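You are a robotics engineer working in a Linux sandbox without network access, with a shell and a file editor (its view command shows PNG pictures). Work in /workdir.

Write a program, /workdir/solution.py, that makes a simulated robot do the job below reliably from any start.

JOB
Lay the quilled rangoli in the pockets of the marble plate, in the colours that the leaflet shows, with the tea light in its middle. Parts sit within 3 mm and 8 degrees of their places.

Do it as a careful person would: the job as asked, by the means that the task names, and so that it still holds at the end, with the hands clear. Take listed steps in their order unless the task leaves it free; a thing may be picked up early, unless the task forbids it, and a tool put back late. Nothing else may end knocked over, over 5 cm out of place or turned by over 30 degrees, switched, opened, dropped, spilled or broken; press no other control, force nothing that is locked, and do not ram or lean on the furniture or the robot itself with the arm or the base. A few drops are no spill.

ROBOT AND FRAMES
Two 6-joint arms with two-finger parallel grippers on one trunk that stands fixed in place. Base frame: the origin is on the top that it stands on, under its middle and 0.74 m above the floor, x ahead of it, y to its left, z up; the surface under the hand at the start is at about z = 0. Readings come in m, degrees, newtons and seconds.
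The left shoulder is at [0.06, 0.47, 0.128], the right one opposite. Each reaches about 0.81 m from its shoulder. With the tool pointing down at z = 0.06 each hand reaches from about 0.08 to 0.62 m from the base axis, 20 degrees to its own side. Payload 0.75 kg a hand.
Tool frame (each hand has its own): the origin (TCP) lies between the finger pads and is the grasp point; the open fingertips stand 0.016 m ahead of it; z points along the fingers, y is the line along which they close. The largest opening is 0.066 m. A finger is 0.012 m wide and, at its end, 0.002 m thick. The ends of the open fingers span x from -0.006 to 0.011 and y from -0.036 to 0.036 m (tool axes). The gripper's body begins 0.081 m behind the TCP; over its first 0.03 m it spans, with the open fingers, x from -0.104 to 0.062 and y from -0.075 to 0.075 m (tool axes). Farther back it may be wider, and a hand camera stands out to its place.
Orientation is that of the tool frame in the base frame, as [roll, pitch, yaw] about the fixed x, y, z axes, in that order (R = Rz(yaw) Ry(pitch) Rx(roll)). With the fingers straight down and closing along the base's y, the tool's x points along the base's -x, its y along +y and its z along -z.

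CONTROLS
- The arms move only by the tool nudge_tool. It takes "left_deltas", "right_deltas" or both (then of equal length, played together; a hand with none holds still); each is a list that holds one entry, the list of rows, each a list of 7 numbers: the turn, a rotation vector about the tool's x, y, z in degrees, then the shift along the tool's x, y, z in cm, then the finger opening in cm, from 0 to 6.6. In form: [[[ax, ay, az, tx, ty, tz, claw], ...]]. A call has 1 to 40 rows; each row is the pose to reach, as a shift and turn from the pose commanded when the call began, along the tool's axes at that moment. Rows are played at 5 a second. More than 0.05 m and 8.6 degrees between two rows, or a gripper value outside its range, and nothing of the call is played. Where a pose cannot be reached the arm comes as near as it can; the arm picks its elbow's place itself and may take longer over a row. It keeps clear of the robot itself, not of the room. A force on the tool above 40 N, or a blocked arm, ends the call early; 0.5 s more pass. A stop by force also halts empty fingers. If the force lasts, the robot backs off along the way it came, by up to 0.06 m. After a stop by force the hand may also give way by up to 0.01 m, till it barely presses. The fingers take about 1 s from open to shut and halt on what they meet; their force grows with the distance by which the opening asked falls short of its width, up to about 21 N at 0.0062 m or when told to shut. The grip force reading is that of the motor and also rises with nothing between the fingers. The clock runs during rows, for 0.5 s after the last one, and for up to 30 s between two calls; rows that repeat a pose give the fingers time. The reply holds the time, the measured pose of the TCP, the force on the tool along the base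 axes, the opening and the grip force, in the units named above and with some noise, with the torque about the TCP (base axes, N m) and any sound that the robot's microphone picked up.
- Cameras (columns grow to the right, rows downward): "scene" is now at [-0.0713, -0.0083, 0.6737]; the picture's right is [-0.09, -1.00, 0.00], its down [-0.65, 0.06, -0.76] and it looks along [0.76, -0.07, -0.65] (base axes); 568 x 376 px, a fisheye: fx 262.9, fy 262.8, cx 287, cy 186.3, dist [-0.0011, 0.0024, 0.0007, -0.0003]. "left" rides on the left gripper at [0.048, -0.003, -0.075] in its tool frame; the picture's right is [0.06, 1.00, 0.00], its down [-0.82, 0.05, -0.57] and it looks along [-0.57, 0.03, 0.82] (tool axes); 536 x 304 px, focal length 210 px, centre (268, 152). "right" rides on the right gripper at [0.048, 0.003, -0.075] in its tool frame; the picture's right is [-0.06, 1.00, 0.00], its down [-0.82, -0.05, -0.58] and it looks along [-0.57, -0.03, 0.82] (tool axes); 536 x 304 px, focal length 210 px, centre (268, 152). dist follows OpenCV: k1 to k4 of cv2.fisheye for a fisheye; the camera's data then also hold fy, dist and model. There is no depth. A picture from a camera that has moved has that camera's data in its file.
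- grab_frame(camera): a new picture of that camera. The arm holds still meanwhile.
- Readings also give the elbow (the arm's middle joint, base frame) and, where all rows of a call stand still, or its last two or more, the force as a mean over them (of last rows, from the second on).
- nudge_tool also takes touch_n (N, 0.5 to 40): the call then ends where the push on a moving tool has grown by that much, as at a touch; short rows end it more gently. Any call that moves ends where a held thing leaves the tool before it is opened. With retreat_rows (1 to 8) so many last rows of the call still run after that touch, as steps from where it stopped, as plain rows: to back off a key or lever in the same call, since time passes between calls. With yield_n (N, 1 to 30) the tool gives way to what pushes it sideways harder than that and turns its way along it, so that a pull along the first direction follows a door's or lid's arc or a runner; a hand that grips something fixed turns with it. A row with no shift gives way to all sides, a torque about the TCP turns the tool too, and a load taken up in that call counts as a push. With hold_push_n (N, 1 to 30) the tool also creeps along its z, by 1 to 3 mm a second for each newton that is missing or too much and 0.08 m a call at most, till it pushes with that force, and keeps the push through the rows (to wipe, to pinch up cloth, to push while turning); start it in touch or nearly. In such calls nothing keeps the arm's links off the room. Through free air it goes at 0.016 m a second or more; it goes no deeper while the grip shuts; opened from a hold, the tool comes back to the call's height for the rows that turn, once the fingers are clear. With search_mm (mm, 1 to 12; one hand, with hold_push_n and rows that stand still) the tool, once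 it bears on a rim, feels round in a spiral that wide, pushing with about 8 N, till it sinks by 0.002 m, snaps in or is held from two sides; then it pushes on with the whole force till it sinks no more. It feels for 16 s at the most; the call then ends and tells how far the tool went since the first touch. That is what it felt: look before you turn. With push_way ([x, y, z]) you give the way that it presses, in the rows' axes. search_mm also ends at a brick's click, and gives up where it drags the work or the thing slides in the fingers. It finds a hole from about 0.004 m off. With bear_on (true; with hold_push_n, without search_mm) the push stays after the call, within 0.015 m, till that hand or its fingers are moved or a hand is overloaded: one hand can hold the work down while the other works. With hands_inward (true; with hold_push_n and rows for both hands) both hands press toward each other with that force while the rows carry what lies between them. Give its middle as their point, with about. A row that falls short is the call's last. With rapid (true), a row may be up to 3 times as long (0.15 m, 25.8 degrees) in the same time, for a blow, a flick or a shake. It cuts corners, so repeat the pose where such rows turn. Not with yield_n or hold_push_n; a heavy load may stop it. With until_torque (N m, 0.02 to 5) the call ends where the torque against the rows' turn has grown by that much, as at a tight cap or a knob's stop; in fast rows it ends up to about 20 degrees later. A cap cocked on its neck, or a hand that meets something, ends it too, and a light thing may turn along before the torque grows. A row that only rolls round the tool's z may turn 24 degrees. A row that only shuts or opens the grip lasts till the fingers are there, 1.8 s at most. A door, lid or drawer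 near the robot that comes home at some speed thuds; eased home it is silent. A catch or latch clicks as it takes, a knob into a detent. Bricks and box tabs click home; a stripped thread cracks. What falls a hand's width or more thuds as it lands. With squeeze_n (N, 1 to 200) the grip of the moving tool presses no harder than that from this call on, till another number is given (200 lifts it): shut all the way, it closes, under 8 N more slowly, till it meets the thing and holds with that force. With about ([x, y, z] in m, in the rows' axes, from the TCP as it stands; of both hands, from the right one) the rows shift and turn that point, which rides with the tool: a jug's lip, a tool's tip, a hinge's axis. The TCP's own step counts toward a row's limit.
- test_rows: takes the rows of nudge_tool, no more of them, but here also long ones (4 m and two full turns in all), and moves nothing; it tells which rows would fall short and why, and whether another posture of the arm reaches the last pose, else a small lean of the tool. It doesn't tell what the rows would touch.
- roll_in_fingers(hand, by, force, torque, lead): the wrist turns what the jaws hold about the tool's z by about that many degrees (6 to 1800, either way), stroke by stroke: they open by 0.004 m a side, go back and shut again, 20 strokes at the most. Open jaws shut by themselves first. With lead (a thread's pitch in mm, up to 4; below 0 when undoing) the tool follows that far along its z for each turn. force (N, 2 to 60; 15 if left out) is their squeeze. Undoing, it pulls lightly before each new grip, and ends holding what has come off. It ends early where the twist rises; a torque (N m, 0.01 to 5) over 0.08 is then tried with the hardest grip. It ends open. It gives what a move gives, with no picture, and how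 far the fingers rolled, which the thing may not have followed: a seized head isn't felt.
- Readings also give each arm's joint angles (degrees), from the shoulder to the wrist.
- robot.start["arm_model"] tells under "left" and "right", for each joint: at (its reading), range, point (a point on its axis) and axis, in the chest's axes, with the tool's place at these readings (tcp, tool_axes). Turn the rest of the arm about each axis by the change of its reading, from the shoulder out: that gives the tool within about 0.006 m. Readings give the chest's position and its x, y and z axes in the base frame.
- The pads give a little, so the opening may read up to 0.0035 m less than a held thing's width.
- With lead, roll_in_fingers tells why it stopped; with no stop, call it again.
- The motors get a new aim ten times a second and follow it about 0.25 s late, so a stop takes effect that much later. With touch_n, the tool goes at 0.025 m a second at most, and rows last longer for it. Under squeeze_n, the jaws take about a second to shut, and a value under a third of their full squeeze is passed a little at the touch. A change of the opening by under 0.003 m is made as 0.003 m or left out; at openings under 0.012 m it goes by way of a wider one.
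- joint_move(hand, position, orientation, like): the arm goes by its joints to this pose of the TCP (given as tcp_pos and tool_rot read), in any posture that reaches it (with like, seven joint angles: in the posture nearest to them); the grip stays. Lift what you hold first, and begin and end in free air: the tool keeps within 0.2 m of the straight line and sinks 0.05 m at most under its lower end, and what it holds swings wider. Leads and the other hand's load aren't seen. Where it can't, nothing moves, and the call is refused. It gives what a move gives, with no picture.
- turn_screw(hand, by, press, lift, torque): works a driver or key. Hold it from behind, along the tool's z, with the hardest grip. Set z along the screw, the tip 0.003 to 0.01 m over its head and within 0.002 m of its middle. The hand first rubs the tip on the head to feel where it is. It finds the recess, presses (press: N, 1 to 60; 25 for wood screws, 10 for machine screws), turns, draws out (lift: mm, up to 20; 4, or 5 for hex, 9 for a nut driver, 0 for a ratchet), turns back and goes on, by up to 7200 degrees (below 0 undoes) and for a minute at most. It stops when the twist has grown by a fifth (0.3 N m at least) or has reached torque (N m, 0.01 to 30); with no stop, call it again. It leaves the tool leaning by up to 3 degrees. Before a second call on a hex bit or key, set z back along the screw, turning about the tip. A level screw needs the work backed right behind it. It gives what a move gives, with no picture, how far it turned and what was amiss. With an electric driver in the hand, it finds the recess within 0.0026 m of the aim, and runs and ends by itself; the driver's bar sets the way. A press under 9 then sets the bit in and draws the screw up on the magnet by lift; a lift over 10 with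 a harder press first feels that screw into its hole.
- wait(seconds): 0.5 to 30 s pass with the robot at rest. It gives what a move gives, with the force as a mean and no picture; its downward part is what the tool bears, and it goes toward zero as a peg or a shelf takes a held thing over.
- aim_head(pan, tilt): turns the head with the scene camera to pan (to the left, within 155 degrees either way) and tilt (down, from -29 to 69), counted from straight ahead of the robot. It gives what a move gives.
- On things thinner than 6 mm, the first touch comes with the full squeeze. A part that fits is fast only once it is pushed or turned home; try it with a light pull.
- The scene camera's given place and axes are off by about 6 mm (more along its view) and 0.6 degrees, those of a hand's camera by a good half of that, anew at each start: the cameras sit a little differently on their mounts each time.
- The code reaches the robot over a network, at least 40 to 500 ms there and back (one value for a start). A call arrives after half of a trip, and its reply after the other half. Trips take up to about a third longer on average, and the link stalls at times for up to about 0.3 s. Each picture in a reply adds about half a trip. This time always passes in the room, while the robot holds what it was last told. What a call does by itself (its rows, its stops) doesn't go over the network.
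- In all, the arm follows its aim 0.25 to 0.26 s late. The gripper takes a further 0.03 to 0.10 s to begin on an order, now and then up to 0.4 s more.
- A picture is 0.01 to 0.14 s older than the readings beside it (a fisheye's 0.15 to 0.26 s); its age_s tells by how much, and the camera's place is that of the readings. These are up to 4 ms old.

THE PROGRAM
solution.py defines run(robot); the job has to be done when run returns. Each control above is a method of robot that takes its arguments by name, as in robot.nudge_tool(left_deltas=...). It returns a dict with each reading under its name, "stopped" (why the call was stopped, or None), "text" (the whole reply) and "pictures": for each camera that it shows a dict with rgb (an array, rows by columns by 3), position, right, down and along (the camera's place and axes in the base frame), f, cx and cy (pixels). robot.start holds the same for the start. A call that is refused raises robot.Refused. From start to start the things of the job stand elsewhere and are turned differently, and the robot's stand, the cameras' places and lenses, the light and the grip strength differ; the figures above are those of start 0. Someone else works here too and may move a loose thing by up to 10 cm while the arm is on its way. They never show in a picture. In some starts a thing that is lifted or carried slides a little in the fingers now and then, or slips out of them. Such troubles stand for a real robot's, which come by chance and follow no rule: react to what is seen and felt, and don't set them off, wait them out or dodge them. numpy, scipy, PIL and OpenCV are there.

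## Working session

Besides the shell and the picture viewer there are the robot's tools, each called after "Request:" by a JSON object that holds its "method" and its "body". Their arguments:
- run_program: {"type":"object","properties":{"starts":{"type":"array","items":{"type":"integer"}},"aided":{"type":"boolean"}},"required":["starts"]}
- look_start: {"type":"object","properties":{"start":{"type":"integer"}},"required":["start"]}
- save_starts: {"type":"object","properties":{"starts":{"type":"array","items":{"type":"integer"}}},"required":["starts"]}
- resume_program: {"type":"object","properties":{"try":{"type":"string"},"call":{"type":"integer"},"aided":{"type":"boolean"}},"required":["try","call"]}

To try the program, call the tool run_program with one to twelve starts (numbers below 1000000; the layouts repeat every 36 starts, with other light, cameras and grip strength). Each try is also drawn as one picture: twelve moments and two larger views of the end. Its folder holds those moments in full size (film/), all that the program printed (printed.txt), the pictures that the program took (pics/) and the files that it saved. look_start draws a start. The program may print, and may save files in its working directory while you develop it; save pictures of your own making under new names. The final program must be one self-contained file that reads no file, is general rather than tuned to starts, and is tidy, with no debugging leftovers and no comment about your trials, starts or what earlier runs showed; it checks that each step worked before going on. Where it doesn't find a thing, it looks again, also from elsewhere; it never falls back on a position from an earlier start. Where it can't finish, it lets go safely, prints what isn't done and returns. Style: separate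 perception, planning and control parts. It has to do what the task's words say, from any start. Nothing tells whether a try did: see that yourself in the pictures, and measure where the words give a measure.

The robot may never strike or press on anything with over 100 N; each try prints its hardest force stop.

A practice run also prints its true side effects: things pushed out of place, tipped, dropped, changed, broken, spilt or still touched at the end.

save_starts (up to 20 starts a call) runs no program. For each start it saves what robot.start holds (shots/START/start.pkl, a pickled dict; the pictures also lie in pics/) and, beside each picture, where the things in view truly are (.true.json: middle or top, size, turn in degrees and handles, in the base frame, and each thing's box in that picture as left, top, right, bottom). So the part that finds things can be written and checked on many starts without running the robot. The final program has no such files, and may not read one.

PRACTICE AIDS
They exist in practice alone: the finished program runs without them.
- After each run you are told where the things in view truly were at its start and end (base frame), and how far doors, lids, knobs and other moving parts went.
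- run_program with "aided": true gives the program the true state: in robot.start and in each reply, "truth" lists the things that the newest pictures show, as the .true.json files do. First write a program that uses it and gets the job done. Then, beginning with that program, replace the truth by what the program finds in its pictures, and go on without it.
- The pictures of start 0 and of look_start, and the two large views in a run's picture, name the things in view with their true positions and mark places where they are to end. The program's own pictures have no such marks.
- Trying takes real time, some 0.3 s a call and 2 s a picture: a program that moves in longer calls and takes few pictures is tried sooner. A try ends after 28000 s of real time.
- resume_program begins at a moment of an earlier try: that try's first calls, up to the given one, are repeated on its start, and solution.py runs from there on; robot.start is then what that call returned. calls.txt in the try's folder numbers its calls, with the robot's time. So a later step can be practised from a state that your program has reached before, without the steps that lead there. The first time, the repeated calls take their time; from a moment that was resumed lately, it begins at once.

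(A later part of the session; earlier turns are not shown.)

View /workdir/v/a.png

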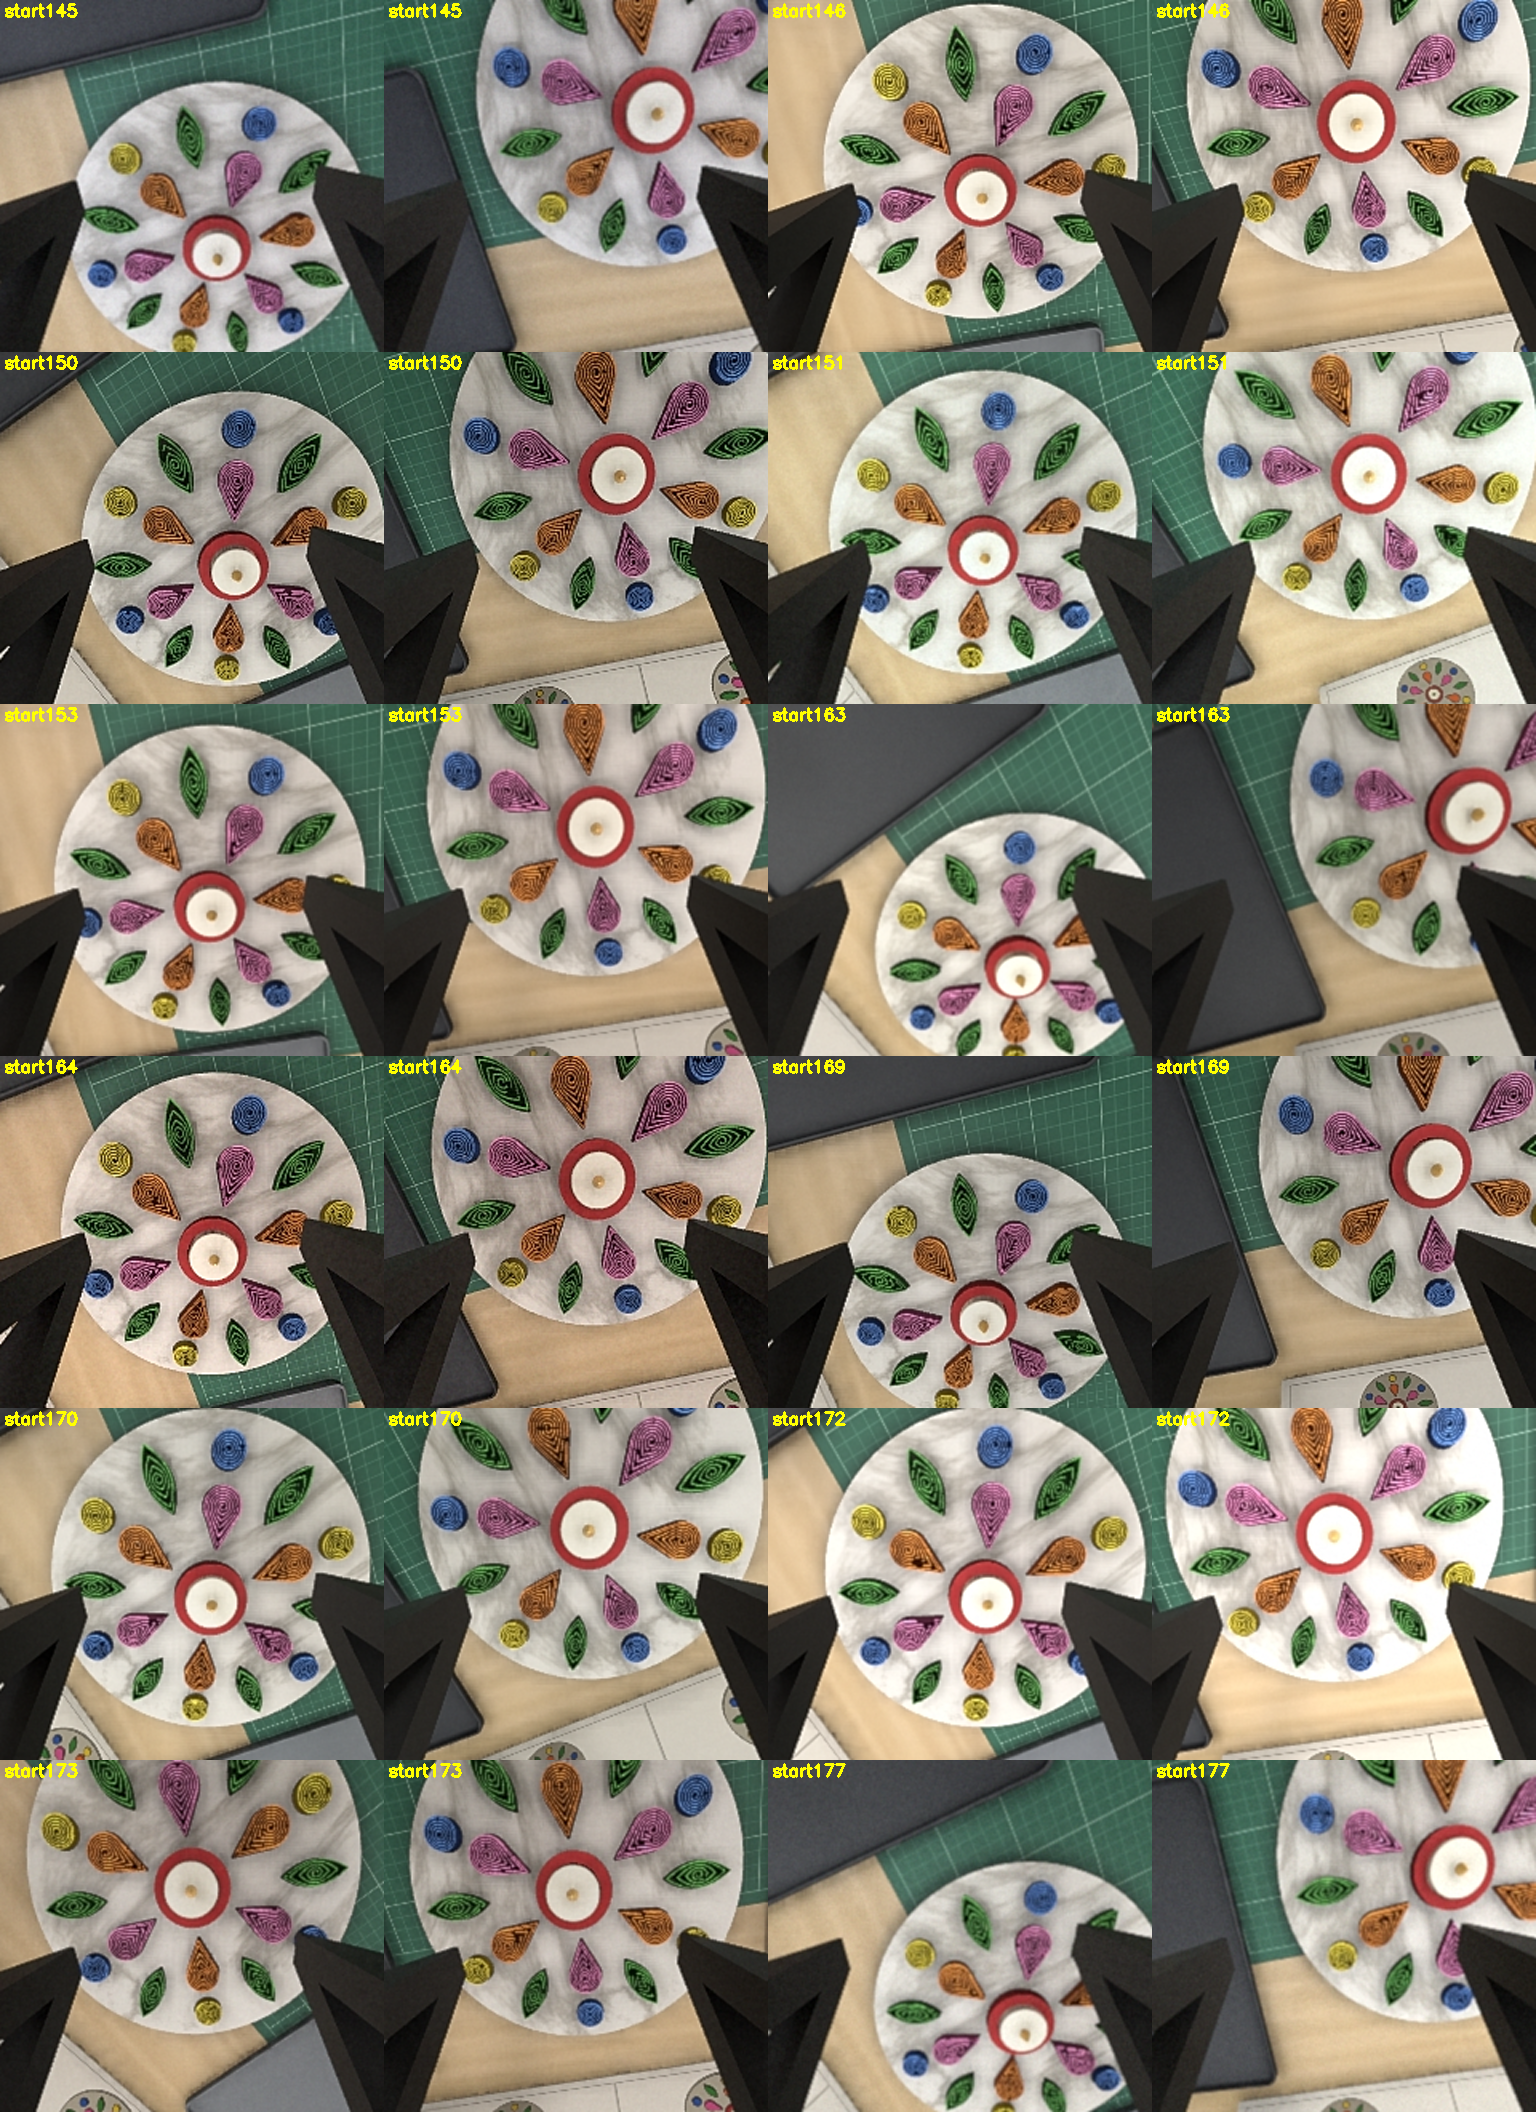

